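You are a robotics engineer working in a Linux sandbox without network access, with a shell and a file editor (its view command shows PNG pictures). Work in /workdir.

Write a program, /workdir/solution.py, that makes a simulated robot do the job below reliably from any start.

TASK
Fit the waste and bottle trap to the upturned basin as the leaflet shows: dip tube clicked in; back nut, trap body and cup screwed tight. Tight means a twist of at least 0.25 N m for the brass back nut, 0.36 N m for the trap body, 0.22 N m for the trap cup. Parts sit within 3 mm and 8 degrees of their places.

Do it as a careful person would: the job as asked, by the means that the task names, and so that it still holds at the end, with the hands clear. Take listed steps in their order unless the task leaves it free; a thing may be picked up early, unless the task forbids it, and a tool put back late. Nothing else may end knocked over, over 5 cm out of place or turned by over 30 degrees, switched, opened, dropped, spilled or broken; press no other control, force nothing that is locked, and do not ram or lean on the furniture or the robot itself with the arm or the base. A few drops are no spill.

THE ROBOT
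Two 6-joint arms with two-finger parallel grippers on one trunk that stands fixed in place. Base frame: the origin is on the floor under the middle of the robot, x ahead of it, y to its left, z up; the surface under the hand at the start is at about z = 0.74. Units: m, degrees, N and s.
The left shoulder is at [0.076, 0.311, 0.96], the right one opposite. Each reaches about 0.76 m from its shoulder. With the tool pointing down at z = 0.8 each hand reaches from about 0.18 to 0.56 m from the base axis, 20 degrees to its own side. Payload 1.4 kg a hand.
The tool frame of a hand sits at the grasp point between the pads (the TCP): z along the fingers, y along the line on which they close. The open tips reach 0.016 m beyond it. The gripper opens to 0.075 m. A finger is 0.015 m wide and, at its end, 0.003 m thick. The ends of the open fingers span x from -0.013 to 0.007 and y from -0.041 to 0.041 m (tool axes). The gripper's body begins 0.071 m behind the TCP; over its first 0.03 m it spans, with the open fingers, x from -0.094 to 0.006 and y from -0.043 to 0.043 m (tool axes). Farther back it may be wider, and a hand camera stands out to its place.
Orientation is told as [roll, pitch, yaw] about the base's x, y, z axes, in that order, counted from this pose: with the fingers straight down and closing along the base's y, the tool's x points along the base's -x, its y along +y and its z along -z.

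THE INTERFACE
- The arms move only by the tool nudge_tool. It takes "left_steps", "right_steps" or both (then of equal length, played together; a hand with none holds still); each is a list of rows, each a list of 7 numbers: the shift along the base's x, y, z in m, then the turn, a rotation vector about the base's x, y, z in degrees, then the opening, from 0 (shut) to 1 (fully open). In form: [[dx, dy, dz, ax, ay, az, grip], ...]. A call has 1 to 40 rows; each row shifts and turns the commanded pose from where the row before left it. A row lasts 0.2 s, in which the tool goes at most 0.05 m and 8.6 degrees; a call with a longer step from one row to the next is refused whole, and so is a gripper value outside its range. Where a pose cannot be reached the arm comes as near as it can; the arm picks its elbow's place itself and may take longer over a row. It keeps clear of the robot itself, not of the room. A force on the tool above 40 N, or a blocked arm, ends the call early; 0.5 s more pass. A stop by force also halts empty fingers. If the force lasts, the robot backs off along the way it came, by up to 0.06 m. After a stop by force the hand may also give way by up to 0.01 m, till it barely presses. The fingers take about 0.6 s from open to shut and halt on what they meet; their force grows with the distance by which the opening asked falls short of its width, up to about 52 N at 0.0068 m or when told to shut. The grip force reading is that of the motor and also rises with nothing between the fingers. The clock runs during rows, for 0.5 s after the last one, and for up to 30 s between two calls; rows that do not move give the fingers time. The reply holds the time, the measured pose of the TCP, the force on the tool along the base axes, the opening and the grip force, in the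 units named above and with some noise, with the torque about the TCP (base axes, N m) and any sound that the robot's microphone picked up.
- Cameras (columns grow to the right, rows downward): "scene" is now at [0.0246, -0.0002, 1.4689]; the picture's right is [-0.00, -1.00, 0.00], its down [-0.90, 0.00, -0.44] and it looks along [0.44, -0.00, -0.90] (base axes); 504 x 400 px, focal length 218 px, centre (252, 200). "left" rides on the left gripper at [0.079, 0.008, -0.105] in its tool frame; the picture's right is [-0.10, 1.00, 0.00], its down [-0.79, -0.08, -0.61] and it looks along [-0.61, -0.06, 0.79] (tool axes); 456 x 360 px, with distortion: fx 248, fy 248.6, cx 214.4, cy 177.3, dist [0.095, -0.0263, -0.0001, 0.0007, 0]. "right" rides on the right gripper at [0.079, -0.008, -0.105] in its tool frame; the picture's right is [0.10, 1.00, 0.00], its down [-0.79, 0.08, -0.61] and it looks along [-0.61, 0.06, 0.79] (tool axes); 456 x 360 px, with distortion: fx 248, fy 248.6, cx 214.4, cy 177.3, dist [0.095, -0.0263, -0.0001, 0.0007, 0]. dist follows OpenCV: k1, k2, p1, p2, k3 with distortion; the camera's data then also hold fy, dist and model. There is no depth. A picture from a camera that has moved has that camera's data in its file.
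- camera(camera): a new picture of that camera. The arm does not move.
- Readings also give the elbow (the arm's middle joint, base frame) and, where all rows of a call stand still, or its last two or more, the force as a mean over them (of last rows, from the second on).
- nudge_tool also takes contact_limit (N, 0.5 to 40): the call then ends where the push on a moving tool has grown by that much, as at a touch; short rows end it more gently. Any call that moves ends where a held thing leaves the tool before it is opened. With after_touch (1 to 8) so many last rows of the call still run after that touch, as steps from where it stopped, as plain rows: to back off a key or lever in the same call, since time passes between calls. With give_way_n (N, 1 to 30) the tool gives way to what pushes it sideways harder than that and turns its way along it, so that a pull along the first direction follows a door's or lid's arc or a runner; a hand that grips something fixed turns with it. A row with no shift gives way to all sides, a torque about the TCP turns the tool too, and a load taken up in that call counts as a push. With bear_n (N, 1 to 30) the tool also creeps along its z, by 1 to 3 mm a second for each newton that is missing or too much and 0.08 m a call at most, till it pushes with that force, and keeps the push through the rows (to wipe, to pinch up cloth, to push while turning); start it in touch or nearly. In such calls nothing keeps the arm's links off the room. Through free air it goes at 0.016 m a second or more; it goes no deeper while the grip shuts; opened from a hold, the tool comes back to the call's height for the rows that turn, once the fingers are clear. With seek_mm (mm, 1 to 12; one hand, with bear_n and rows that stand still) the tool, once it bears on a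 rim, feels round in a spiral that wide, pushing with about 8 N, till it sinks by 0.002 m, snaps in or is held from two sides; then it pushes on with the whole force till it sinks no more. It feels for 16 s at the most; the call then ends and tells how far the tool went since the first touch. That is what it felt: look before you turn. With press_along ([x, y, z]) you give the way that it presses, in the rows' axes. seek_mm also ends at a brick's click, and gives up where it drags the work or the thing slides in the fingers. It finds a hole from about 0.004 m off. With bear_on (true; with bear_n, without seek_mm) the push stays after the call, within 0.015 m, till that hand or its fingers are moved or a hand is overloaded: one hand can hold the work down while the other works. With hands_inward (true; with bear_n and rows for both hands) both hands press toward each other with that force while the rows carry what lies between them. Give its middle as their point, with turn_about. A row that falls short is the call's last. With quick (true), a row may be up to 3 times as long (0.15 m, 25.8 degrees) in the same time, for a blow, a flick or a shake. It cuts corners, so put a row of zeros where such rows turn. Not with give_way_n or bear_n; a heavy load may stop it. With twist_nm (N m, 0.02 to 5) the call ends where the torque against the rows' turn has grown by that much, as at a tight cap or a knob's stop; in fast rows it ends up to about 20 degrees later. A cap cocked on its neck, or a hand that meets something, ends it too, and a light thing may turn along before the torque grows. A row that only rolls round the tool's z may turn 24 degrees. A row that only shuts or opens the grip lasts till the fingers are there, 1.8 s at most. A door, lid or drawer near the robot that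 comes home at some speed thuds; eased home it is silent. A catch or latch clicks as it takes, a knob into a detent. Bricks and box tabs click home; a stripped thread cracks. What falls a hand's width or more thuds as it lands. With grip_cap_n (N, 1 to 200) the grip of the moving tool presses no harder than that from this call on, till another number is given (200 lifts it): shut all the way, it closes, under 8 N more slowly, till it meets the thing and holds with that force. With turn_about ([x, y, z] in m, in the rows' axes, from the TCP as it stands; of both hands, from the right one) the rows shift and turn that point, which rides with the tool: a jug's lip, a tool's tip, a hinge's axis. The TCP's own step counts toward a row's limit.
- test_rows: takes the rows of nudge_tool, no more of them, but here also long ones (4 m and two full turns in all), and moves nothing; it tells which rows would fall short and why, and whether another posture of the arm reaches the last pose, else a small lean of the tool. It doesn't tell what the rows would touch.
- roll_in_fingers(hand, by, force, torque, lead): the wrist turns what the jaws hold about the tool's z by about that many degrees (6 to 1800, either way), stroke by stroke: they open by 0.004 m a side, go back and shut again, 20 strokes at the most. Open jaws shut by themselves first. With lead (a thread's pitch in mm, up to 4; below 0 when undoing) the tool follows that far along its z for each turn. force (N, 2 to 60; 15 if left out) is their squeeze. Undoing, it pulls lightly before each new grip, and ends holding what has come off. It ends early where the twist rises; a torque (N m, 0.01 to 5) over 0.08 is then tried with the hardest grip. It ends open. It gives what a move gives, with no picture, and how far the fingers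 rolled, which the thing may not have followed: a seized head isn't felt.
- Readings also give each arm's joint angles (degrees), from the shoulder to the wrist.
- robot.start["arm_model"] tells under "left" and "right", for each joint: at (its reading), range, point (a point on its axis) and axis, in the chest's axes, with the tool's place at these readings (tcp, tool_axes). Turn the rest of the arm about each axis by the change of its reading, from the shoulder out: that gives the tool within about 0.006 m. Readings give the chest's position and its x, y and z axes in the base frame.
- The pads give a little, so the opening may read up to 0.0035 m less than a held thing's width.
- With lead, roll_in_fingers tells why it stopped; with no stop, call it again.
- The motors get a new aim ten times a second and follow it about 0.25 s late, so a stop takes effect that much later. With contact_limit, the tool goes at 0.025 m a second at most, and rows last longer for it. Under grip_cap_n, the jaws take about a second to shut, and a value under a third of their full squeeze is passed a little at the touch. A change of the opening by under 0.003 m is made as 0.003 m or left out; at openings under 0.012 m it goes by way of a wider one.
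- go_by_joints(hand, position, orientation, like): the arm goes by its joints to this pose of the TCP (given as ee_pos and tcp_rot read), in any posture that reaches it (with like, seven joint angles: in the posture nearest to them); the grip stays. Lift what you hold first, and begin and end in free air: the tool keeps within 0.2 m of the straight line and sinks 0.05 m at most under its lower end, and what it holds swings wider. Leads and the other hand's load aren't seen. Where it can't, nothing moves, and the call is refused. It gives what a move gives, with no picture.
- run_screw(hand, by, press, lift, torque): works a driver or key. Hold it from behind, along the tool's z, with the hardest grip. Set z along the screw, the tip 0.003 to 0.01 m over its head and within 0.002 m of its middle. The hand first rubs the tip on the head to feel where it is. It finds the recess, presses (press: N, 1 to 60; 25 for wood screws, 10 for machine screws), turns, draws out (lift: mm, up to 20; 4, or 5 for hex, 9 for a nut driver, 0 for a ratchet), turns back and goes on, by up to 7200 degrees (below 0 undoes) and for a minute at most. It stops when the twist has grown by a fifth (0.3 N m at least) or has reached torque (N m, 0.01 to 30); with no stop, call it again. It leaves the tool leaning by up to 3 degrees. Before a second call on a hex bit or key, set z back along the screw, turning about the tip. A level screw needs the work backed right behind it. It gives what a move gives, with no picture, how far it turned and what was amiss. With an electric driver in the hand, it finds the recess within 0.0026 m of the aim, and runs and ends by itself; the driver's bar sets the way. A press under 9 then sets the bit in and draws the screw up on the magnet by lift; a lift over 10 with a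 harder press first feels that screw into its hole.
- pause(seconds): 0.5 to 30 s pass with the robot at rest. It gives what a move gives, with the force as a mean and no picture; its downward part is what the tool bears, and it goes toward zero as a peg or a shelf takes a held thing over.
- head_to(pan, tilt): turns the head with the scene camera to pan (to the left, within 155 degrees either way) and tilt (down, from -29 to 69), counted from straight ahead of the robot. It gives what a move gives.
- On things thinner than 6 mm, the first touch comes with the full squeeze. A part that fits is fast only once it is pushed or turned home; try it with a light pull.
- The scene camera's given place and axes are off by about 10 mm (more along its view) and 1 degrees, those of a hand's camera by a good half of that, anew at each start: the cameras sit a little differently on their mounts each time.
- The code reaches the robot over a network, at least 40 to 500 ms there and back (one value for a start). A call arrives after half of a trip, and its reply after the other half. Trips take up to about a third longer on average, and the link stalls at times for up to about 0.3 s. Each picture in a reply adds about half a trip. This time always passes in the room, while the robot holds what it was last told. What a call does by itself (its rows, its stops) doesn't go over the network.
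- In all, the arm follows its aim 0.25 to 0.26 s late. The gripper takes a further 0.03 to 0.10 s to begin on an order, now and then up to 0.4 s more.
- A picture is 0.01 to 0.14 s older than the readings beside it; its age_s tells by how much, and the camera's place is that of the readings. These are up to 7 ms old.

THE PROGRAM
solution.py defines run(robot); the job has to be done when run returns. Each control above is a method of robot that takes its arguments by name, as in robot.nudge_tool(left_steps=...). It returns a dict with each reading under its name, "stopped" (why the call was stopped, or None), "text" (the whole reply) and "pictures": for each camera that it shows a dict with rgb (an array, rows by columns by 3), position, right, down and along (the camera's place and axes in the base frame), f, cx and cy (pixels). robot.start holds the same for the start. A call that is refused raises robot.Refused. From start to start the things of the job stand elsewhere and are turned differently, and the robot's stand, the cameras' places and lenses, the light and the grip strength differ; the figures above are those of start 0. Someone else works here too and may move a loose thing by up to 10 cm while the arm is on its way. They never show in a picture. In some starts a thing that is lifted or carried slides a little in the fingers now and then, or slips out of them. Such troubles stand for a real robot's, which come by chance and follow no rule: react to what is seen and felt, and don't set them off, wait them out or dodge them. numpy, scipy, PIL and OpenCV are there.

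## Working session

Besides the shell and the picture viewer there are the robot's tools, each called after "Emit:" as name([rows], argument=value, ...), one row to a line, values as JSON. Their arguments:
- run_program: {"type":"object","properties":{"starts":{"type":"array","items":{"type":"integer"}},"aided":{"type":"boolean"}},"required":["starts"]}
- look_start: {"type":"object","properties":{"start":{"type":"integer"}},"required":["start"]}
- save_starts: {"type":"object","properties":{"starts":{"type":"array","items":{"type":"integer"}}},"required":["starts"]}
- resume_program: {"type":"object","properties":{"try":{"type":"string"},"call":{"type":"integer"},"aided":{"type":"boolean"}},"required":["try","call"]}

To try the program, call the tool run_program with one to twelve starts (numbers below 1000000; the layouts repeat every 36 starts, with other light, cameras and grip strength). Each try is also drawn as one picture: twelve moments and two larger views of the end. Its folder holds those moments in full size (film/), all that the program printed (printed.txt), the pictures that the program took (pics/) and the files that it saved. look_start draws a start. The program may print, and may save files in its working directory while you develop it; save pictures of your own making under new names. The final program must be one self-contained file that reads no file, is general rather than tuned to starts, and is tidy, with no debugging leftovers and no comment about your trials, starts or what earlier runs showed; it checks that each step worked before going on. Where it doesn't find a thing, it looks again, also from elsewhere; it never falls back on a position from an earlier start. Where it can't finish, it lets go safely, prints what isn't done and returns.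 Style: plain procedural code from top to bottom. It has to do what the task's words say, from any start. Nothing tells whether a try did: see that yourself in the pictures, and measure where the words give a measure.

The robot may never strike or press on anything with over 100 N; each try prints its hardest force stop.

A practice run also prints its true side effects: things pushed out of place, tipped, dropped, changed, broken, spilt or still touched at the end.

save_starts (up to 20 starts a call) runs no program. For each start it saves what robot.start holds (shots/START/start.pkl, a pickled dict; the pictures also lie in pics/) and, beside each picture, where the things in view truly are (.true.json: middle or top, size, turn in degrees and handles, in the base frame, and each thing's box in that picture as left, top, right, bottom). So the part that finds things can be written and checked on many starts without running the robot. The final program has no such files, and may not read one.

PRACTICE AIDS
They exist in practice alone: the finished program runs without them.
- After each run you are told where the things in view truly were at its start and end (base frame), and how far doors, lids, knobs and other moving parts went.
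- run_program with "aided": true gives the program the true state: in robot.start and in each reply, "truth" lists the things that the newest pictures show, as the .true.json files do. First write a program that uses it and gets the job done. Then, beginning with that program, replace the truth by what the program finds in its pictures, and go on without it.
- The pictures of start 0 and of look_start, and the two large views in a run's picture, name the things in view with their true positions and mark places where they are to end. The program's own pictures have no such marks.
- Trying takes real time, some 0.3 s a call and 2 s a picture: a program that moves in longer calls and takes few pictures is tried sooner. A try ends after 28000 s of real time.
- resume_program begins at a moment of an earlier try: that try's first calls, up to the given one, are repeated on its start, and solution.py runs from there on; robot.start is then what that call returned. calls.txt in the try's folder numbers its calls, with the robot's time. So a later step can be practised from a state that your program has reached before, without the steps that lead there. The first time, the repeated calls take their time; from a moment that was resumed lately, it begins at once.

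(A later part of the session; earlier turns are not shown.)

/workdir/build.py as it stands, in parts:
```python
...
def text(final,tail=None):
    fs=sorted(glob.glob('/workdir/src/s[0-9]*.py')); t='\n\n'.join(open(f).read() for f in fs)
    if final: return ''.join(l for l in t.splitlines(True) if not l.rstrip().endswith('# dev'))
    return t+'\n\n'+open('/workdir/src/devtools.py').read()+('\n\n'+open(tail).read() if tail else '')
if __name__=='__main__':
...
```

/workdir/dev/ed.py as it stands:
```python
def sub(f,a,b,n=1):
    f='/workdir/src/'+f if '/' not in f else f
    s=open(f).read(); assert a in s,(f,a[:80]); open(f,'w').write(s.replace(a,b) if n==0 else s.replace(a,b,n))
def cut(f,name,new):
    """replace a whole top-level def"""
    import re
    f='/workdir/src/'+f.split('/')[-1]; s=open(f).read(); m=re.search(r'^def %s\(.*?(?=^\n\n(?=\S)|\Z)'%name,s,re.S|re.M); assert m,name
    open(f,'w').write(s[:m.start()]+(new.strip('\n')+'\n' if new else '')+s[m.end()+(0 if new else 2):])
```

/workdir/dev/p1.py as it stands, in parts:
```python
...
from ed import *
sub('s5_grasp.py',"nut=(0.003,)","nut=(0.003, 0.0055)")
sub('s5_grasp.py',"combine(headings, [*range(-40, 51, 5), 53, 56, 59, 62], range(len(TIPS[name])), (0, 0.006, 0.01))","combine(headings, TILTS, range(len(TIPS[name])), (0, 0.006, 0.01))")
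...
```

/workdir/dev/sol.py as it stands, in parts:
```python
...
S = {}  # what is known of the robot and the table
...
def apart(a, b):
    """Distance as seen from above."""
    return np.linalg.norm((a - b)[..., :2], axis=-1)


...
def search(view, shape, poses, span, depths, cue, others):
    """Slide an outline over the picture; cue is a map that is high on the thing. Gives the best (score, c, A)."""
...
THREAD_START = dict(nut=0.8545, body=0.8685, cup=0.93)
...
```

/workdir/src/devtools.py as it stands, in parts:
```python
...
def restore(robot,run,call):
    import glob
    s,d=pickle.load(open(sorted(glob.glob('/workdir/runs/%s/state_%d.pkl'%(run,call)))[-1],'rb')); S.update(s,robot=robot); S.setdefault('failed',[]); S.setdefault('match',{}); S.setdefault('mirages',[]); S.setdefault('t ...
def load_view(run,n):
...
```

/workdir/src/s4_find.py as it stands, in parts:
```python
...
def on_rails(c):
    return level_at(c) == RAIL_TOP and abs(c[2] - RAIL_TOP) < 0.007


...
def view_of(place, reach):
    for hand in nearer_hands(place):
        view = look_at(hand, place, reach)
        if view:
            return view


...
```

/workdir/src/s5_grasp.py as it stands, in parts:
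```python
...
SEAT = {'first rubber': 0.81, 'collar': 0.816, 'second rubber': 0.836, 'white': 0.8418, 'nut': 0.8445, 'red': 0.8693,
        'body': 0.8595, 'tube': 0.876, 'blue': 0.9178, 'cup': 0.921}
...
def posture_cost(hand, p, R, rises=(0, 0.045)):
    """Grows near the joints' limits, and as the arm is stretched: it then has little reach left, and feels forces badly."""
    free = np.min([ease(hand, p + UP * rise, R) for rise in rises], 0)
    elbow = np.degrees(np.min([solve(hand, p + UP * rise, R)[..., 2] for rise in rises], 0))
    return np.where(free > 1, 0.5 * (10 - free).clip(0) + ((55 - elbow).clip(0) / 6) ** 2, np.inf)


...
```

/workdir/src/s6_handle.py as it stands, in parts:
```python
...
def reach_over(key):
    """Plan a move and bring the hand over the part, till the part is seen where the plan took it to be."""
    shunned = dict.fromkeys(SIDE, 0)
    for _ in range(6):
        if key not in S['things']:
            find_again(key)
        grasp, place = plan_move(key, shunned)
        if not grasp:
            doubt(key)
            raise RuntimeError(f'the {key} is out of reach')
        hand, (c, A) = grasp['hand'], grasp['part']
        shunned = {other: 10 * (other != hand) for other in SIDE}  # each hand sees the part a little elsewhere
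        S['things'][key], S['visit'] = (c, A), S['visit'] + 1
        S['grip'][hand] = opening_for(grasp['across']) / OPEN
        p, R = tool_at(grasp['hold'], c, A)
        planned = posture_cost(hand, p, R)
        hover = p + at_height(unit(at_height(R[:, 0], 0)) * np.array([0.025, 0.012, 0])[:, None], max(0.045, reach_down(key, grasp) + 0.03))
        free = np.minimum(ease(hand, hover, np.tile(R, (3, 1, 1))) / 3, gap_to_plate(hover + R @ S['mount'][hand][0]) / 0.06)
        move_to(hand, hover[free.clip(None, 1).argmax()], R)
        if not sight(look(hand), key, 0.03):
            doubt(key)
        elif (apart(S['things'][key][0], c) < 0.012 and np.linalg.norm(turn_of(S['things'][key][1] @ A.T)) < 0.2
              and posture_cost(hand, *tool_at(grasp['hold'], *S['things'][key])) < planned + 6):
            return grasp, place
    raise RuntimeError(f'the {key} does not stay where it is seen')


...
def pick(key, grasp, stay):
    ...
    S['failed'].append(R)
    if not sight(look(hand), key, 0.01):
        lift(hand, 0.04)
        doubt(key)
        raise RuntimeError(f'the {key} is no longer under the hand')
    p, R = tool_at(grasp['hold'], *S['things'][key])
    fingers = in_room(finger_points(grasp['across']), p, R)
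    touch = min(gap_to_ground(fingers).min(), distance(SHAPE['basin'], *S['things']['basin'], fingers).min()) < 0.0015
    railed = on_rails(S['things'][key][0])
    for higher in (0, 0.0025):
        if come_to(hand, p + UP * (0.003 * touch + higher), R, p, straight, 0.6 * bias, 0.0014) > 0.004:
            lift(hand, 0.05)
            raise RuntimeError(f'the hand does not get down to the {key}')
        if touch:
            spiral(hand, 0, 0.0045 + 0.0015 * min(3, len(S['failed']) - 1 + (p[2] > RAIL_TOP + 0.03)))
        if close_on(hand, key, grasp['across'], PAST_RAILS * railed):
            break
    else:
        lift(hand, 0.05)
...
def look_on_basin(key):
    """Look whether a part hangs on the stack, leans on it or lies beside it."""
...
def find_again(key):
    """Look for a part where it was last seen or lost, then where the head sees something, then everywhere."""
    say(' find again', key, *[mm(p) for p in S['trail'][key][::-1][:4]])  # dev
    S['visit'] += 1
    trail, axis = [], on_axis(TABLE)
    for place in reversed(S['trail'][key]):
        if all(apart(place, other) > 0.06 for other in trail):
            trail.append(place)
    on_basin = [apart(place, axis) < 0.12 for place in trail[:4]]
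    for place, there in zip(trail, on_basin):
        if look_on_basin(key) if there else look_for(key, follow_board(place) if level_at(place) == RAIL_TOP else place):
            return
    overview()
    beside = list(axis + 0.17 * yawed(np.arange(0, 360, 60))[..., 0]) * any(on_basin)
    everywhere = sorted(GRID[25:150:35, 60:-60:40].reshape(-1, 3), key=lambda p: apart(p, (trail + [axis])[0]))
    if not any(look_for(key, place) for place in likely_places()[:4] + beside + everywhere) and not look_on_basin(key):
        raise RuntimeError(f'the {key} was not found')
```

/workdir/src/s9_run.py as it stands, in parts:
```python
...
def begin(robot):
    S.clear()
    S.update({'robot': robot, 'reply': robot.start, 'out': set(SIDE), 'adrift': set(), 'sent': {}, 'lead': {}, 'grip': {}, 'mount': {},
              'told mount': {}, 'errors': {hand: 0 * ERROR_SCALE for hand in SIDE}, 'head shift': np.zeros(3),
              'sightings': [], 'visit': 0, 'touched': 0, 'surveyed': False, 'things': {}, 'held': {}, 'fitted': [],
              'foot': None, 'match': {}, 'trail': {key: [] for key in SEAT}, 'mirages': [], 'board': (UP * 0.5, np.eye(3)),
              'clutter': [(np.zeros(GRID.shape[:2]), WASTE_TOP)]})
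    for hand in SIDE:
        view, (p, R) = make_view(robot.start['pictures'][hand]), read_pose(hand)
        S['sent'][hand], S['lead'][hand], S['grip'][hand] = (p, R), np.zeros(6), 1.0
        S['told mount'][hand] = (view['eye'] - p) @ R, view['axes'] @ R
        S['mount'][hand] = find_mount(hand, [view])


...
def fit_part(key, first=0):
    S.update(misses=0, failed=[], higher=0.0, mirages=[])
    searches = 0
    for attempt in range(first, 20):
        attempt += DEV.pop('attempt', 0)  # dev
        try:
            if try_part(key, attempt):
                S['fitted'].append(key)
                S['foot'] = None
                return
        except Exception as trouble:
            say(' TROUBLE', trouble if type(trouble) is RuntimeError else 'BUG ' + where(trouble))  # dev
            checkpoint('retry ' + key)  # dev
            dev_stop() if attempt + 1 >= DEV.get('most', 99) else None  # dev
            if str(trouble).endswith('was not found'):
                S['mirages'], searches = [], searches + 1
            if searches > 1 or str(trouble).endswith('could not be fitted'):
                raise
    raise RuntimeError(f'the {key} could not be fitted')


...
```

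```bash
cd /workdir; sed -n '/^def ease(/,/^def /p' src/s3_room.py; sed -n '/^def room(/,/^def /p' src/s3_room.py; grep -n "trail'\]" src/*.py | cut -c1-170; grep -n "TROUBLE\|^==" runs/097_start2{20,39,26,28,37}/log.txt | grep -v retry | cut -d/ -f2- | sed 's/log.txt://; s/097_start//; s/ call.*//; s/TROUBLE//' | awk -F/ '{if($1!=p){printf "\n%s: ",$1;p=$1}; printf "%s;",$2}' | sed 's/the //g; s/== /#/g'
```

```text
def ease(hand, p, R):
    """Degrees of joint travel, or millimetres from the trunk, in hand at a pose; below one where it cannot be taken."""
    q = solve(hand, p, R)
    return np.minimum(margin(q), 1000 * gap_to_trunk(hand, q) - 8)


def way_to(hand, q1):
def room(hand, qs, points, skip=()):
    """Clearance of the given points of the hand, and of the forearm, in each posture."""
    X = in_room(points, *true_pose(hand, qs))
    elbow, wrist, _ = arm_points(hand, qs + joint_error(qs, S['errors'][hand]))
    forearm = np.stack([elbow + (wrist - elbow) * u for u in (0.4, 0.6, 0.8, 1)], -2)
    X, radii = np.concatenate([X, forearm], -2), np.r_[points[:, 3], [0.04] * 4]
    return (gap_to_things(X, skip) - radii).min(-1), (gap_to_ground(X) - radii).min(-1)


def gap_to_trunk(hand, q):
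src/s4_find.py:301:    if name in THREAD_START and S['trail'][key] and not is_lying(name, A) and min(fit['match'], fit['agreement'] - 0.35) < 0.55:
src/s6_handle.py:54:        S['trail'][key].append(held_pose(hand)[0])
src/s6_handle.py:59:        S['trail'][key][-1:] = [held_pose(hand)[0]]
src/s6_handle.py:81:    S['trail'][key] = [c, c]
src/s6_handle.py:109:    S['trail'][key].append(place)
src/s6_handle.py:219:    S['trail'][key].append(S['things'].pop(key)[0])
src/s6_handle.py:262:    view, fallen = view_of(place, 0.28), any(apart(place, lost) < 0.25 for lost in S['trail'][key])
src/s6_handle.py:281:    say(' find again', key, *[mm(p) for p in S['trail'][key][::-1][:4]])  # dev
src/s6_handle.py:284:    for place in reversed(S['trail'][key]):
src/s9_run.py:49:        S['trail'][key].append(S['things'].pop(key)[0])
src/s9_run.py:57:    place = S['things'][key][0] if key in S['things'] else (S['trail'][key] or [UP])[-1]
src/s9_run.py:71:    S['trail'][key].append(on_axis(SEAT[key]))
src/s9_run.py:76:    S['trail'][key] = [S['things'].pop(key)[0]]

220: 18:#first rubber;33:#collar;49:#second rubber;61:  second rubber was held too loosely;77:#white;88:  fingers missed white;105:#nut;118:  nut has slid in fingers;151:#red;167:#body;202:#tube;261:  tube has slid in fingers;274:  tube does not go down;364:#blue;371:  blue slipped out of fingers;395:  blue was held too loosely;403:  blue was held too loosely;411:  blue was held too loosely;424:  blue did not go over;427:  blue slipped out of fingers;516:  blue does not go down;520:  blue slipped out of fingers;556:  blue slipped out of fingers;596:#cup;629:#end;
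239: 18:#first rubber;35:#collar;86:#second rubber;93:  second rubber was held too loosely;99:  second rubber slipped out of fingers;113:  second rubber did not go over;122:  second rubber did not go over;136:  second rubber did not go over;144:  second rubber did not go over;173:  second rubber has slid in fingers;176:  second rubber slipped out of fingers;204:#white;219:#nut;238:#red;243:  red slipped out of fingers;252:  red slipped out of fingers;272:#body;311:#tube;338:#blue;343:  blue slipped out of fingers;377:#cup;397:  cup did not catch its thread;412:  cup did not catch its thread;432:#end;
226: 19:#first rubber;34:#collar;47:  collar does not stay where it is seen;61:  collar does not stay where it is seen;75:  collar does not stay where it is seen;101:#second rubber;116:#white;131:#nut;155:#red;192:  red was held too loosely;209:#body;236:#tube;257:#blue;262:  blue slipped out of fingers;286:#cup;307:#end;
228: 18:#first rubber;38:#collar;53:#second rubber;71:#white;86:#nut;106:#red;122:#body;160:#tube;184:#blue;204:#cup;224:#end;
237: 19:#first rubber;38:#collar;53:#second rubber;68:#white;86:#nut;104:  hand does not get down to nut;127:#red;146:#body;165:  hand does not get down to body;196:#tube;219:#blue;224:  blue slipped out of fingers;240:  blue did not go over;243:  blue slipped out of fingers;265:#cup;289:#end;
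```

```bash
cd /workdir; sed -n '34,100p' runs/097_start226/log.txt | cut -c1-110 | head -42; echo ----; sed -n '86,106p;146,166p' runs/097_start237/log.txt | cut -c1-150; echo ---; grep -n -B6 -A3 'force' runs/097_start228/log.txt | cut -c1-170 | head -24
```

```text
== collar call 77 t187 15:29 cpu 17
 plan collar right cost 5/3 tilt -17 hd -14 -> [480.0 -360.0] up
  seen 24 collar 0.65 0.70 raw z 740.2 lean 0.5 [208.1 -236.3 740.1] {off -6 -5 0 y131/155}
 plan collar right cost 3/0 tilt -20 hd 2 -> [480.0 -360.0] up
  seen 25 collar 0.64 0.80 raw z 739.3 lean 1.4 [207.9 -235.8 739.9] {off -5 -3 -0 y131/140}
 plan collar right cost 6/3 tilt -17 hd -13 -> [480.0 -360.0] up
  seen 26 collar 0.62 0.70 raw z 740.6 lean 0.8 [207.5 -235.6 740.2] {off -7 -5 0 y131/155}
 plan collar right cost 3/1 tilt -20 hd 2 -> [480.0 -360.0] up
  seen 27 collar 0.61 0.82 raw z 738.0 lean 3.6 [208.0 -236.3 739.5] {off -5 -3 -0 y131/141}
 plan collar right cost 6/3 tilt -17 hd -11 -> [480.0 -360.0] up
  seen 28 collar 0.59 0.72 raw z 740.1 lean 0.6 [207.1 -236.2 740.0] {off -7 -6 0 y131/156}
 plan collar right cost 4/1 tilt -20 hd 4 -> [480.0 -360.0] up
  seen 29 collar 0.66 0.78 raw z 740.0 lean 0.6 [206.7 -237.0 740.0] {off -6 -4 0 y131/142}
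 TROUBLE the collar does not stay where it is seen
== retry collar call 95 t218 15:29 cpu 22
 plan collar right cost 6/3 tilt -17 hd -11 -> [480.0 -360.0] up
  seen 30 collar 0.67 0.68 raw z 739.9 lean 0.4 [206.3 -236.9 740.0] {off -8 -6 -0 y131/157}
 plan collar right cost 4/1 tilt -20 hd 4 -> [480.0 -360.0] up
  seen 31 collar 0.61 0.79 raw z 739.2 lean 0.8 [206.9 -237.3 739.8] {off -6 -4 -0 y131/141}
 plan collar right cost 6/3 tilt -17 hd -11 -> [480.0 -360.0] up
  seen 32 collar 0.63 0.68 raw z 740.1 lean 0.9 [206.2 -236.7 740.0] {off -8 -6 0 y131/156}
 plan collar right cost 4/1 tilt -20 hd 3 -> [480.0 -360.0] up
  seen 33 collar 0.62 0.83 raw z 739.5 lean 0.7 [206.9 -237.1 739.9] {off -6 -4 -0 y131/140}
 plan collar right cost 6/3 tilt -17 hd -12 -> [480.0 -360.0] up
  seen 34 collar 0.61 0.72 raw z 740.3 lean 0.3 [206.1 -237.1 740.1] {off -8 -6 0 y131/155}
 plan collar right cost 4/1 tilt -20 hd 2 -> [480.0 -360.0] up
  seen 35 collar 0.64 0.82 raw z 739.6 lean 1.2 [206.7 -237.2 739.9] {off -6 -4 -0 y131/141}
 TROUBLE the collar does not stay where it is seen
== retry collar call 115 t249 15:30 cpu 27
 plan collar right cost 6/3 tilt -17 hd -12 -> [480.0 -360.0] up
  seen 36 collar 0.64 0.68 raw z 740.2 lean 0.3 [205.6 -237.4 740.1] {off -9 -7 0 y131/156}
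 plan collar right cost 4/1 tilt -20 hd 3 -> [480.0 -360.0] up
  seen 37 collar 0.67 0.83 raw z 740.0 lean 0.5 [206.6 -237.6 740.0] {off -6 -4 0 y131/139}
 plan collar right cost 7/4 tilt -17 hd -13 -> [480.0 -360.0] up
  seen 38 collar 0.69 0.73 raw z 739.6 lean 0.7 [205.8 -237.2 739.8] {off -9 -6 -0 y131/154}
 plan collar right cost 4/1 tilt -20 hd 1 -> [480.0 -360.0] up
  seen 39 collar 0.62 0.83 raw z 739.6 lean 1.8 [206.3 -237.5 739.9] {off -7 -4 -0 y131/140}
 plan collar right cost 6/4 tilt -17 hd -13 -> [480.0 -360.0] up
  seen 40 collar 0.65 0.69 raw z 740.9 lean 0.5 [205.3 -237.5 740.3] {off -9 -7 0 y131/155}
 plan collar right cost 4/1 tilt -20 hd 2 -> [480.0 -360.0] up
  seen 41 collar 0.64 0.82 raw z 740.0 lean 0.3 [205.9 -237.7 740.0] {off -7 -4 -0 y131/140}
 TROUBLE the collar does not stay where it is seen
----
== nut call 179 t418 15:31 cpu 28
 plan nut right cost 8/1 tilt 40 hd -82
  NOT seen 50 nut 0.05 0.21 None {off 49 -36 2 y-98/3}
 find again nut [320.0 -318.3 741.1]
  seen 51 nut 0.69 0.97 raw z 746.9 lean 5.6 [273.2 -293.1 750.2] {off 2 -11 -0 y-98/-158}
 plan nut right cost 35/4 tilt 53 hd -71 -> [300.0 -20.0] up
  seen 52 nut 0.49 0.92 raw z 740.6 lean 2.2 [265.3 -282.4 740.2] {off -6 -0 1 y-98/-158}
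 plan nut right cost 8/1 tilt 40 hd -74
  seen 53 nut 0.72 0.99 raw z 743.7 lean 0.7 [264.0 -284.9 741.1] {off -7 -3 2 y-98/-159}
   !! c194 right hand out of reach, approached as far as the arm can: row 2 (row 2: the arm would meet the robot's body; short by 0.004 m and 7.0 degr
  seen 54 nut 0.73 0.99 raw z 743.6 lean 0.5 [263.2 -284.6 741.8] {off -8 -3 2 y-98/-159}
   !! c197 right hand out of reach, approached as far as the arm can: row 1 (row 1: the arm would meet the robot's body; short by 0.004 m and 2.0 degr
    reanchor [-0.9 17.1 -4.7 -3.3 -1.  15.9]
   !! c199 right hand out of reach, approached as far as the arm can: row 1 (row 1: the arm would meet the robot's body; short by 0.004 m and 6.0 degr
   anchor refused
   !! c201 right hand out of reach, approached as far as the arm can: row 1 (row 1: the arm would meet the robot's body; short by 0.005 m and 4.0 degr
    OFF [4.5 2.2 22.9] [-0.2  1.4 -1.4 -0.5 -0.3  1.4]
   anchor refused
 TROUBLE the hand does not get down to the nut
== retry nut call 203 t463 15:32 cpu 36
 plan nut left cost 13/7 tilt 40 hd 1
== body call 462 t1076 15:37 cpu 48
 plan body right cost 49/15 tilt 52 hd -40 -> [329.2 -94.3] lying
  seen 89 body 0.68 0.98 raw z 774.8 lean 87.6 [706.6 -74.5 774.8] {off 6 -25 0 y67/-25}
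 plan body right cost 40/11 tilt 54 hd -45 -> [337.8 -90.7] lying
  seen 90 body 0.62 0.94 raw z 771.3 lean 88.5 [703.0 -74.1 771.3] {off 4 -23 0 y67/-25}
  seen 91 body 0.65 0.88 raw z 769.7 lean 88.6 [701.6 -75.7 769.7] {off 2 -24 0 y67/-25}
  held 92 0.69 [2.0 0.3 0.7] tip 1.5 w 52.9 
  held 93 0.62 [0.2 -0.4 -0.4] tip 2.7 w 52.9 
 plan body right cost 4/1 tilt -30 hd 83 -> [320.0 -60.0] up
  seen 94 body 0.71 1.00 raw z 757.4 lean 87.7 [329.2 -84.0 757.4] {off -10 5 0 y-147/120}
  seen 95 body 0.67 1.00 raw z 756.9 lean 87.4 [328.6 -87.0 756.9] {off -11 3 0 y-147/120}
   !! c494 right hand out of reach, approached as far as the arm can: row 2 (row 2: the arm would meet the robot's body; short by 0.014 m and 5.0 degr
    reanchor [-0.6  7.  -2.6 -3.9 -0.5  4.1]
   anchor refused
   !! c496 right hand out of reach, approached as far as the arm can: row 1 (row 1: the arm would meet the robot's body; short by 0.023 m and 7.0 degr
   anchor refused
   !! c498 right hand out of reach, approached as far as the arm can: row 2 (row 2: the arm would meet the robot's body; short by 0.011 m and 6.0 degr
    OFF [1.8 10.7 34.3] [-0.3  1.4 -1.2 -1.4 -0.3  1.4]
   anchor refused
 TROUBLE the hand does not get down to the body
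== retry body call 500 t1172 15:38 cpu 55
---
159- seated body 111 True 0.62 [-0.3 0.3 -0.5] lean 0.5 {-10 -9 895 t0 y-139} 
160-== tube call 641 t1515 15:42 cpu 60
161- plan tube right cost 41/33 tilt 46 hd -91 -> [320.0 -120.0] up
162-  seen 112 tube 0.76 0.92 raw z 753.1 lean 88.8 [680.3 -334.4 753.1] {off -5 5 0 y-11/86}
163-  seen 113 tube 0.75 0.90 raw z 754.4 lean 89.2 [679.8 -331.4 754.4] {off -5 8 0 y-11/86}
164-    OFF [0.2 0.3 2.5] [-0.2  0.9 -0.2 -0.7 -0.5  0.2]
165:   !! c658 stopped in row 1 (right hand): the force on the tool passed its limit at 40 N (the readings are from after the stop)
166-  bad width 0.0418
167-  held 114 0.64 [-0.9 0.3 0.5] tip 1.2 w 30.8 
168-  held 115 0.65 [0.1 -0.6 0.2] tip 0.3 w 30.8 
```

```bash
cd /workdir; python3 - <<'E'
import sys; sys.path.insert(0,'dev')
from ed import *
sub('s9_run.py',"'sightings': [], 'visit': 0, 'touched': 0, 'surveyed': False, 'things': {}, 'held': {}, 'fitted': [],","'sightings': [], 'visit': 0, 'touched': 0, 'surveyed': False, 'things': {}, 'held': {}, 'fitted': [], 'handled': set(),")
sub('devtools.py',"S.setdefault('failed',[]);","S.setdefault('failed',[]); S.setdefault('handled',set(SEAT));")
sub('s4_find.py',"if name in THREAD_START and S['trail'][key] and not","if name in THREAD_START and key in S['handled'] and S['trail'][key] and not")
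sub('s6_handle.py',"""    view, fallen = view_of(place, 0.28), any(apart(place, lost) < 0.25 for lost in S['trail'][key])
""","""    view, fallen = view_of(place, 0.28), key in S['handled'] and any(apart(place, lost) < 0.25 for lost in S['trail'][key])
""")
sub('s6_handle.py',"""    railed = on_rails(S['things'][key][0])
    for higher in""","""    railed = on_rails(S['things'][key][0])
    S['handled'].add(key)
    for higher in""")
sub('s6_handle.py',"""    on_basin = [apart(place, axis) < 0.12 for place in trail[:4]]
    for place, there in zip(trail, on_basin):
        if look_on_basin(key) if there else""","""    on_basin = [apart(place, axis) < 0.12 for place in trail[:4]]
    misled = sum(apart(place, axis) < 0.12 for place in S['mirages']) > 1  # by the basin's reflections
    for place, there in zip(trail, on_basin):
        if not misled and look_on_basin(key) if there else""")
sub('s6_handle.py',"""    for _ in range(6):
        if key not in S['things']:
            find_again(key)""","""    for tries in range(6):
        if key not in S['things']:
            find_again(key)""")
sub('s6_handle.py',"@ A.T)) < 0.2\n","@ A.T)) < 0.2 + 0.04 * tries\n")
sub('s5_grasp.py',"0.5 * (10 - free).clip(0) + ((55","0.5 * (10 - free).clip(0) + 2 * (4 - free).clip(0) + ((55")
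sub('s9_run.py',"""            if str(trouble).endswith('was not found'):
                S['mirages'], searches = [], searches + 1
""","""            if str(trouble).endswith('was not found'):
                S['mirages'], searches = [], searches + 1
                S['handled'].add(key)
""")
E
sed -n '422,760p' runs/097_start221/log.txt | grep -v '  held\|  stack\|viewpoint' | cut -c1-120 | head -100
```

```text
== tube call 1255 t3405 15:58 cpu 244
 plan tube right cost 13/1 tilt 41 hd 12 -> [360.0 -120.0] up
  seen 256 tube 0.87 1.00 raw z 757.3 lean 90.0 [420.7 -434.5 757.3] {off 9 7 0 y-100/171}
 plan tube right cost 12/0 tilt 40 hd 12 -> [360.0 -120.0] up
  seen 257 tube 0.85 1.00 raw z 757.1 lean 90.0 [419.0 -435.1 757.1] {off 8 6 0 y-100/170}
  seen 258 tube 0.88 1.00 raw z 756.9 lean 90.0 [419.8 -433.6 756.9] {off 8 8 0 y-100/170}
 plan tube left cost 9/0 tilt 45 hd 5
  seen 261 tube 0.79 0.94 raw z 741.2 lean 1.3 [358.8 -117.7 740.6] {off -1 2 1 y120/-49}
  seen 262 tube 0.76 0.95 raw z 741.7 lean 0.7 [359.6 -117.7 741.1] {off -0 2 1 y120/-49}
    truly {1 0 971 t180 y161}
    reanchor [ 0.1 -0.   0.4 -2.  -0.2 -0.1]
    OFF [-2.7 1.0 -1.2] [ 0.  -0.1  0.1 -0.5 -0.   0. ]
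    truly {0 0 929 t170 y161}
    reanchor [ 0.3 -0.1  0.1 -1.9 -0.1  0. ]
    OFF [-2.3 0.7 -0.6] [ 0.1 -0.1  0.1 -0.6 -0.   0.1]
    reanchor [ 0.2 -0.2  0.3 -1.7 -0.3 -0. ]
    OFF [-3.7 0.9 -1.3] [ 0.2  0.1 -0.  -1.4 -0.2  0. ]
    truly {1 0 930 t171 y161}
    truly {0 1 932 t170 y161}
    reanchor [ 0.2  0.1  0.2 -2.5 -0.2  0.3]
    OFF [-3.4 1.0 -1.3] [ 0.1  0.   0.  -1.4 -0.3  0. ]
    truly {0 -1 932 t171 y161}
    OFF [1.6 -1.0 0.4] [-0.  -0.1  0.2 -0.7 -0.2  0.1]
    truly {0 0 932 t176 y161}
    truly {-5 1 932 t173 y161}
    OFF [3.0 -1.7 1.9] [-0.1 -0.   0.3  0.9  0.3  0. ]
    truly {-7 0 934 t176 y161}
    reanchor [-0.2  0.1  0.5  2.3  0.6 -0.1]
    OFF [6.1 -1.9 4.0] [-0.2  0.2  0.5  1.4  0.4 -0. ]
    reanchor [-0.3  0.4  0.3  2.6  0.7  0. ]
    OFF [4.4 -1.4 2.9] [-0.1  0.1  0.4  1.2  0.4  0. ]
    truly {-7 0 935 t175 y162}
    reanchor [-0.1  0.1  0.8  1.9  0.9  0. ]
    OFF [4.4 -1.3 3.4] [-0.2  0.1  0.3  1.4  0.4  0.1]
    reanchor [-0.4 -0.2  0.8  3.5  1.   0.1]
    OFF [11.5 -2.5 7.0] [-0.1  0.1  0.3  0.9  0.4  0. ]
    truly {-8 0 942 t173 y162}
    reanchor [-0.6  0.5  0.7  3.7  1.  -0. ]
    OFF [11.9 -2.1 6.8] [-0.2 -0.   0.4  0.9  0.5  0.1]
    reanchor [-0.4  0.5  0.3  3.6  1.2 -0.2]
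    OFF [9.8 -1.2 6.1] [-0.2  0.1  0.3  0.7  0.3  0. ]
    truly {-8 0 940 t173 y162}
    reanchor [-0.4  0.3  0.9  2.8  1.1  0. ]
    OFF [10.1 -1.5 5.6] [-0.1 -0.   0.5  0.5  0.5  0.1]
    reanchor [-0.4  0.2  0.9  2.7  1.1 -0.1]
    OFF [9.5 -1.3 5.8] [-0.1  0.   0.4  0.5  0.4  0.1]
    truly {-8 0 939 t173 y162}
    reanchor [-0.5  0.4  0.6  3.1  0.9 -0.1]
    OFF [10.0 -1.3 5.2] [-0.1  0.1  0.2  0.9  0.3 -0. ]
    reanchor [-0.6 -0.3  0.9  4.3  1.2 -0.1]
    OFF [15.8 -3.1 9.7] [-0.2  0.1  0.3  1.4  0.4  0.1]
    truly {-8 1 946 t171 y162}
    reanchor [-0.6  0.6  0.9  4.3  1.8 -0.1]
    OFF [16.0 -2.7 9.7] [-0.2  0.2  0.3  1.4  0.6 -0.1]
 TROUBLE the tube does not go down
== retry tube call 1486 t4100 16:07 cpu 261
    truly {-28 4 971 t175 y161}
    lowered, held up 36.2 w 31.0
 TROUBLE the tube does not go down
== retry tube call 1496 t4127 16:08 cpu 262
    truly {-39 6 971 t173 y161}
    lowered, held up 25.5 w 31.0
 TROUBLE the tube does not go down
== retry tube call 1506 t4154 16:08 cpu 264
    truly {-48 8 970 t170 y161}
    truly {-53 10 973 t169 y161}
    push 14 [-0.2, -1.1, 1.7] -80.5 [-84.2 46.0 -94.3]
    push 20 [-0.8, 0.2, 1.1] -108.9 [-129.6 67.0 -126.7]
    push 26 [0.2, -0.4, 1.8] -127.8 [-174.4 93.6 -147.5]
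    push 32 [0.5, 0.8, 1.4] -141.6 [-222.7 116.5 -161.2]
 TROUBLE the tube did not click in
== retry tube call 1526 t4209 16:08 cpu 267
  aside 11
    OFF [2.2 -3.9 3.2] [ 0.1  0.9 -0.1  0.1 -0.1  0.3]
 plan tube left cost 9/0 tilt 45 hd 5
  NOT seen 316 tube 0.21 0.28 None {off 51 -6 24 y149/-49}
 find again tube [364.2 -126.2 740.0] [356.3 -121.8 782.2] [359.6 -117.7 741.1]
  seen 317 tube 0.90 0.96 raw z 760.5 lean 88.4 [288.9 -153.8 760.5] {off -4 2 0 y149/60}
 plan tube left cost 19/2 tilt 32 hd -56 -> [360.0 180.0] up
  seen 318 tube 0.75 0.94 raw z 758.0 lean 89.4 [288.2 -155.1 758.0] {off -5 -1 0 y149/59}
  seen 319 tube 0.74 0.94 raw z 757.9 lean 89.4 [289.9 -152.5 757.9] {off -4 1 0 y149/60}
 plan tube left cost 9/0 tilt 45 hd -3
  seen 322 tube 0.71 0.80 raw z 739.8 lean 1.7 [365.3 179.3 739.9] {off -7 7 -0 y-157/-24}
  seen 323 tube 0.70 0.80 raw z 739.1 lean 1.1 [365.5 179.2 739.5] {off -7 7 -0 y-157/-24}
    truly {0 -2 972 t0 y-141}
    truly {2 -1 930 t6 y-141}
   !! c1601 heard: snap
    push 14 [0.2, -0.4, 17.4] -7.3 [-9.5 1.3 -5.9]
 seated tube 331 True 0.82 [-1.2 0.0 0.3] lean 0.5 {0 0 916 t0 y-153} 
== blue call 1607 t4442 16:10 cpu 277
 plan blue left cost 7/1 tilt 40 hd 82
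  seen 332 blue 0.94 1.00 raw z 753.2 lean 0.4 [524.7 450.6 753.4] {off -8 12 -1 y-82/100}
  seen 333 blue 0.95 1.00 raw z 754.7 lean 0.2 [526.3 449.8 754.5] {off -7 11 1 y-82/99}
 TROUBLE the blue slipped out of the fingers
== retry blue call 1622 t4483 16:11 cpu 279
 find again blue [524.6 451.4 805.0] [526.3 449.8 754.5] [526.3 449.8 754.5]
board [486.0 369.7 740.0] 98 0.07
  seen 336 blue 0.97 1.00 raw z 752.1 lean 0.9 [528.6 449.8 753.7] {off -7 12 -0 y-85/0}
 plan blue left cost 10/3 tilt 40 hd 82
  seen 337 blue 0.93 1.00 raw z 752.7 lean 0.5 [528.5 448.6 753.1] {off -8 11 -1 y-85/99}
```

```bash
cd /workdir; sed -n '432,476p' runs/097_start221/log.txt | cut -c1-120; echo ...; sed -n '528,556p' runs/097_start221/log.txt | cut -c1-120; sed -n '/^def click_tube(/,/^def is_fast/p' src/s7_fit.py; sed -n '/^def come_to(/,/^def /p' src/s1_arm.py
```

```text
  seen 262 tube 0.76 0.95 raw z 741.7 lean 0.7 [359.6 -117.7 741.1] {off -0 2 1 y120/-49}
  held 263 0.81 [-3.1 -0.9 -0.1] tip 2.0 w 31.0 
    viewpoint [-60.0 60.0 24.0] hidden 0.00 slant 57
  held 264 0.82 [-0.5 1.3 -0.2] tip 1.7 w 30.7 
  stack 264 0.75 259 [-0.4 1.7 -1.8] raw [0.8 1.2 -3.4] lean 0.7
    truly {1 0 971 t180 y161}
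  held 265 0.72 [0.1 0.1 -0.1] tip 0.0 w 30.7 
  stack 265 0.69 98 [0.8 -1.3 1.1] raw [0.8 -1.3 1.1] lean 0.1
  held 266 0.83 [1.8 -0.0 -3.1] tip 4.2 w 30.7 
  held 267 0.77 [3.7 0.1 -2.7] tip 5.9 w 30.7 
    reanchor [ 0.1 -0.   0.4 -2.  -0.2 -0.1]
    OFF [-2.7 1.0 -1.2] [ 0.  -0.1  0.1 -0.5 -0.   0. ]
    truly {0 0 929 t170 y161}
  held 268 0.73 [0.1 0.0 0.1] tip 0.7 w 30.7 
  stack 268 0.58 173 [-0.1 0.0 0.7] raw [-0.5 0.0 0.7] lean 0.4
    reanchor [ 0.3 -0.1  0.1 -1.9 -0.1  0. ]
    OFF [-2.3 0.7 -0.6] [ 0.1 -0.1  0.1 -0.6 -0.   0.1]
  held 269 0.80 [-3.4 0.0 2.8] tip 4.9 w 30.7 
  held 270 0.85 [3.4 0.0 -2.8] tip 4.4 w 30.7 
    reanchor [ 0.2 -0.2  0.3 -1.7 -0.3 -0. ]
    OFF [-3.7 0.9 -1.3] [ 0.2  0.1 -0.  -1.4 -0.2  0. ]
    truly {1 0 930 t171 y161}
  held 271 0.82 [-3.2 -0.1 2.9] tip 3.7 w 30.7 
  stack 271 0.62 169 [0.5 0.3 0.1] raw [0.0 0.4 0.1] lean 0.5
  held 272 0.85 [-0.5 0.0 -0.1] tip 1.9 w 30.7 
  held 273 0.85 [3.6 0.0 -2.7] tip 5.4 w 30.7 
    truly {0 1 932 t170 y161}
  held 274 0.78 [3.1 0.1 -3.0] tip 4.3 w 30.7 
  stack 274 0.57 154 [-0.1 -0.5 0.1] raw [-0.4 -0.5 0.1] lean 0.3
    reanchor [ 0.2  0.1  0.2 -2.5 -0.2  0.3]
    OFF [-3.4 1.0 -1.3] [ 0.1  0.   0.  -1.4 -0.3  0. ]
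  held 275 0.78 [-3.1 -0.1 3.1] tip 4.5 w 30.7 
  held 276 0.84 [-0.0 -0.0 0.0] tip 0.0 w 30.7 
    truly {0 -1 932 t171 y161}
  held 277 0.83 [-3.2 -0.1 2.9] tip 3.3 w 30.7 
  stack 277 0.59 153 [0.4 0.3 0.0] raw [-0.1 0.3 0.0] lean 0.5
    OFF [1.6 -1.0 0.4] [-0.  -0.1  0.2 -0.7 -0.2  0.1]
  held 278 0.92 [-0.5 -0.1 -0.2] tip 2.3 w 30.7 
  held 279 0.80 [-2.5 -0.2 2.9] tip 0.1 w 30.7 
    truly {0 0 932 t176 y161}
  held 280 0.76 [0.0 -0.1 -0.0] tip 0.3 w 30.7 
  stack 280 0.60 168 [-0.4 -0.4 -0.2] raw [-0.8 -0.5 -0.2] lean 0.4
  held 281 0.82 [-0.0 0.1 -0.0] tip 0.3 w 30.7 
  held 282 0.83 [3.4 -0.0 -2.8] tip 3.3 w 30.7 
    truly {-5 1 932 t173 y161}
...
  held 301 0.68 [-0.0 -0.1 -0.0] tip 0.2 w 30.7 
  stack 301 0.54 155 [-1.0 -1.2 -0.4] raw [-1.0 -1.6 -0.4] lean 0.4
    reanchor [-0.6  0.6  0.9  4.3  1.8 -0.1]
    OFF [16.0 -2.7 9.7] [-0.2  0.2  0.3  1.4  0.6 -0.1]
  held 302 0.71 [-0.0 0.2 -0.0] tip 0.4 w 30.7 
 TROUBLE the tube does not go down
== retry tube call 1486 t4100 16:07 cpu 261
  held 303 0.56 [-2.2 -0.3 2.4] tip 0.2 w 30.7 
    viewpoint [-50.0 60.0 24.0] hidden 0.00 slant 62
  held 304 0.53 [-2.1 0.2 2.4] tip 0.1 w 30.7 
  stack 304 0.72 279 [-0.4 3.8 -0.8] raw [1.1 3.1 -2.7] lean 0.8
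    truly {-28 4 971 t175 y161}
  held 305 0.56 [-2.0 0.1 2.3] tip 0.4 w 30.7 
  stack 305 0.58 156 [2.0 -0.5 1.7] raw [1.5 -0.6 1.7] lean 0.5
    lowered, held up 36.2 w 31.0
 TROUBLE the tube does not go down
== retry tube call 1496 t4127 16:08 cpu 262
  held 306 0.48 [-1.1 -1.3 -0.3] tip 0.4 w 31.0 
    viewpoint [-40.0 60.0 24.0] hidden 0.00 slant 62
  held 307 0.51 [-4.2 1.1 4.8] tip 0.7 w 31.0 
  stack 307 0.73 279 [-0.8 1.0 -1.5] raw [0.3 0.5 -2.8] lean 0.7
    truly {-39 6 971 t173 y161}
  held 308 0.51 [-0.1 -0.0 -0.0] tip 0.6 w 31.0 
  stack 308 0.49 169 [0.9 -0.8 1.6] raw [1.0 -0.8 1.6] lean 0.1
    lowered, held up 25.5 w 31.0
 TROUBLE the tube does not go down
== retry tube call 1506 t4154 16:08 cpu 264
  held 309 0.40 [-1.3 -0.2 -0.4] tip 1.3 w 31.0 
    viewpoint [-30.0 60.0 24.0] hidden 0.00 slant 61
def click_tube(hand):
    line_up(hand, aim(hand), TOP['tube'] + 0.005)
    lower(hand, TOP['tube'] - STEP['tube'])
    if not passes_step(hand, 'tube'):
        ease_over(hand, 'tube')
    for force in (14, 20, 26, 32):
        spiral(hand, 0, 0.001, force)
        say('    push', force, S['reply'][hand + '_contact_force'], '%.1f' % (held_up_by(hand) * 1e3), mm(held_pose(hand)[0] - on_axis(SEAT['tube'])))  # dev
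        if 'snap' in S['heard'] or 'click' in S['heard']:
            spiral(hand, 0, -0.002)
            return let_go(hand, 0.05)
    spiral(hand, 0, -0.002)
    missed('the tube did not click in')


def is_fast(hand):
def come_to(hand, p, R, axis, straight, bias, tolerance, size=1.0):
    """Stroke down to a pose till the hand is there, ready to go on along that axis. bias: how a like stroke missed.

    Gives how far off the hand has ended.
    """
    needs, blocked, anchored = [bias], 0, False
    for tries in range(8):
        bias = np.mean(needs, 0).clip(-0.025, 0.025)
        needs.append(bias + stroke(hand, p, R, axis, straight, bias, size))
        off = (pose(hand)[0] + pose(hand)[1] @ (R.T @ (axis - p)) - axis) * [1, 1, 0.6]
        say('    off', mm(off)) if np.linalg.norm(off) > tolerance and DEV.get('offs') else None  # dev
        blocked = blocked + 1 if off[2] > 0.004 else 0
        if np.linalg.norm(off) < tolerance + 0.00015 * tries or S['reply']['stopped'] or blocked == 3:
            break
        if abs(needs[-1]).max() > 0.03 and not anchored:  # more than friction accounts for
            say('    reanchor', np.degrees(needs[-1]).round(1))  # dev
            S['adrift'].add(hand)
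            needs, blocked, anchored = [np.zeros(6)], min(blocked, 1), True
    say('    OFF', mm(off), np.degrees(bias).round(1)) if np.linalg.norm(off) > tolerance + 0.00015 * tries else None  # dev
    S['line'] = dict(p=p, R=R, axis=axis, bias=np.mean(needs, 0).clip(-0.025, 0.025))
    return np.linalg.norm(off)


def spiral(hand, degrees, depth, force=0.0, **options):
```

```bash
cd /workdir; cat > dev/k3.py <<'E'
import glob,re,sys
for f in sorted(glob.glob('/workdir/runs/09[137]*/log.txt')):
    s=open(f).read(); m=re.search(r'== tube call.*?(== blue call|\Z)',s,re.S)
    if not m: continue
    out=''
    for l in m[0].split('\n'):
        t=re.match(r'    truly \{(-?\d+) (-?\d+) (\d+) t(\d+)',l)
        if t:
            x,y,z,a=map(int,t.groups()); out+=('L' if z>955 else 'e')+'(%d,%d,t%d)'%(x,y,min(a,180-a)) if len(out)<150 else '.'
        elif 'TROUBLE' in l: out+=' T '
        elif 'snap' in l: out+=' SNAP'
        elif 'aside' in l: out+=' A '
    print(f.split('/')[-2][:3],f.split('start')[1].split('/')[0],out)
E
python3 dev/k3.py; sed -n '/^def fit_held(/,/^def close_on/p' src/s6_handle.py
```

```text
091 110 L(0,1,t1) SNAP
091 111 L(-2,0,t1) SNAP
091 114 L(-1,0,t1) SNAP
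091 122 L(-2,2,t1) SNAP
091 123 L(-1,1,t1) SNAP
091 124 L(-2,0,t0)e(-3,3,t2) SNAP
091 125 L(-1,-2,t1)e(3,5,t1)e(5,0,t2)e(5,1,t2)e(-1,2,t1)e(-2,2,t1)e(3,1,t1)e(-4,1,t1)e(-2,1,t0)e(4,1,t2)e(0,1,t1)e(2,0,t1)e(4,-1,t2) T L(2,0,t1)e(4,4,t1)e(1,1,t1)........ SNAP
091 126 L(1,-1,t1) SNAP
091 128 L(-4,0,t1) SNAP
091 132 L(-2,2,t2) T L(0,3,t1)e(0,4,t1)e(1,1,t1)e(-1,-2,t1) SNAP
093 133 L(0,-1,t0) SNAP
093 134 L(2,-1,t1)e(-1,4,t1)e(2,-1,t1)e(3,1,t1)e(2,-2,t1)e(-1,-2,t1)e(5,1,t2)e(-1,-3,t8)e(3,1,t1)e(5,1,t2)e(2,-3,t1)e(4,-2,t1)e(2,-4,t6) T L(3,1,t0)e(-1,1,t1)........... T . T . T  A . T .............. T  A ............. T .. SNAP
093 137 L(-3,0,t1) SNAP
093 138 L(0,3,t0) SNAP
093 141 L(1,1,t1) SNAP
093 146 L(-2,3,t1)e(-2,5,t1)e(0,2,t1) SNAP
093 152 L(-2,-3,t2) SNAP
093 153 L(-4,-1,t0) SNAP
093 163 L(-3,1,t1)L(1,0,t1)e(3,3,t1)e(-2,1,t2)e(1,1,t2)e(-4,2,t1)e(1,1,t2)e(2,1,t1)e(-5,1,t1)e(-2,1,t1)e(-2,2,t1)e(-5,2,t1)e(0,1,t7)e(-2,1,t7) T L(-6,1,t8)e(-4,6,t8)........... T .............. T .............. T  A ............ T ............. T ...... SNAP
097 217 L(0,1,t1) SNAP
097 220 L(-4,-3,t0)L(1,0,t1)e(-5,-3,t2)e(-3,-2,t3)e(-6,-4,t2)e(-6,-3,t6)e(-7,-3,t9) T L(-14,-5,t10)L(-7,-3,t9) T  A L(-4,-2,t5)e(-5,-1,t2)e(-4,0,t2)e(-6,-3,t0)........ SNAP
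097 221 L(1,0,t0)e(0,0,t10)e(1,0,t9)e(0,1,t10)e(0,-1,t9)e(0,0,t4)e(-5,1,t7)e(-7,0,t4)e(-7,0,t5)e(-8,0,t7)e(-8,0,t7)e(-8,0,t7)e(-8,1,t9) T L(-28,4,t5) T L(-39,6,t7) T .. T  A .. SNAP
097 223 L(0,1,t0) SNAP
097 226 L(-2,1,t3) SNAP
097 227 L(-1,-2,t1) SNAP
097 228 L(-2,0,t0) SNAP
097 229 L(-3,0,t1) SNAP
097 237 L(-1,0,t0) SNAP
097 238 L(2,2,t1) SNAP
097 239 L(1,1,t2)e(2,-1,t7) SNAP
def fit_held(view, hand, deep):
    """Fit the held part in the tool's axes: near where it was, then as it may have slid or tipped between the pads."""
    (key, c, A), p, R = S['held'][hand], view['p'], view['R']
    own, pad = dict(view, eye=(view['eye'] - p) @ R, axes=view['axes'] @ R), np.array([0, 0, 0.01])
    others = [(shape, (c1 - p) @ R, R.T @ A1) for shape, c1, A1 in stack() if apart(c1, p) < 0.05]
    searches = [[((0, -3.5, 3.5), 0.006, deep)], [((-8, 8, -16, 16), 0.006, 0.0015)],
                [((0, -12, 12, -25, 25, -40, 40), 0.018, 0.012), ((0, -3.5, 3.5), 0.005, 0.004)],
                [((-55, 55, -70, 70, -85, 85), 0.018, 0.012), ((0, -3.5, 3.5), 0.005, 0.004)]]
    name, fit = kind(key), dict(match=0, c=c, A=A)
    for steps in searches[:3 + (name in DROOP)]:
        new = dict(c=c, A=A)
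        for tips, span, deep in steps:
            poses = [(pad + Y @ (new['c'] - pad), Y @ new['A']) for Y in turn(np.radians(tips)[:, None] * [0, 1, 0])]
            new = locate(own, name, poses, span, ([0.004, 0.0008, 0.004], [1.5, 5, 3], deep), others, held_shape(hand))
        change = angle_between(new['A'][:, 2], A[:, 2]) / 200 + 8 * np.linalg.norm(new['c'] - c)
        between = abs(new['c'][1] - c[1]) < (0.008 if name in DROOP else 0.004)
        sight_line = unit(c - own['eye'])  # a thin ring that is seen edge on looks the same from above and from below
        mirrored = HEIGHT[name] < 0.007 and (new['A'][:, 2] @ sight_line) * (A[:, 2] @ sight_line) < 0 and abs(A[:, 2] @ sight_line) > 0.07
        if between and not mirrored and new['match'] > max(fit['match'] + 0.02 + 0.04 * len(steps[1:]), min(0.5, 0.28 + change)):
            fit = new
        if fit['match'] > 0.5:
            break
    return dict(fit, seen=fit['match'] > 0.3 and colour_fits(own, name, fit))


def check_held(hand, view=None, deep=0.0007):
    """See how the part sits in the fingers. Gives by how many degrees it has tipped in them."""
    key, c, A = S['held'][hand]
    view = view or look(hand)
    fit = fit_held(view, hand, deep)
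    tipped = angle_between(fit['A'][:, 2], A[:, 2])
    say('  held', view['n'], '%.2f' % fit['match'], mm(fit['c'] - c), 'tip %.1f w %.1f' % (tipped, width(hand) * 1e3), '' if fit['seen'] else 'unseen')  # dev
    if width(hand) < S['across'] - 0.006 and not (fit['seen'] and kind(key) in SQUEEZED):
        S['trail'][key].append(held_pose(hand)[0])
        del S['held'][hand]
        raise RuntimeError(f'the {key} slipped out of the fingers')
    if fit['seen']:
        S['held'][hand] = key, fit['c'], fit['A']
        S['trail'][key][-1:] = [held_pose(hand)[0]]
    return tipped * fit['seen']


def squeeze_for(name):
    """The opening that holds a soft ring: narrower each time it has been left behind."""
    return SQUEEZED[name] - (0.0007 if name == 'blue' else 0.0012) * np.clip(len(S['failed']) - 1, 0, 3)


def close_on(hand, key, across, least=0.0):
```

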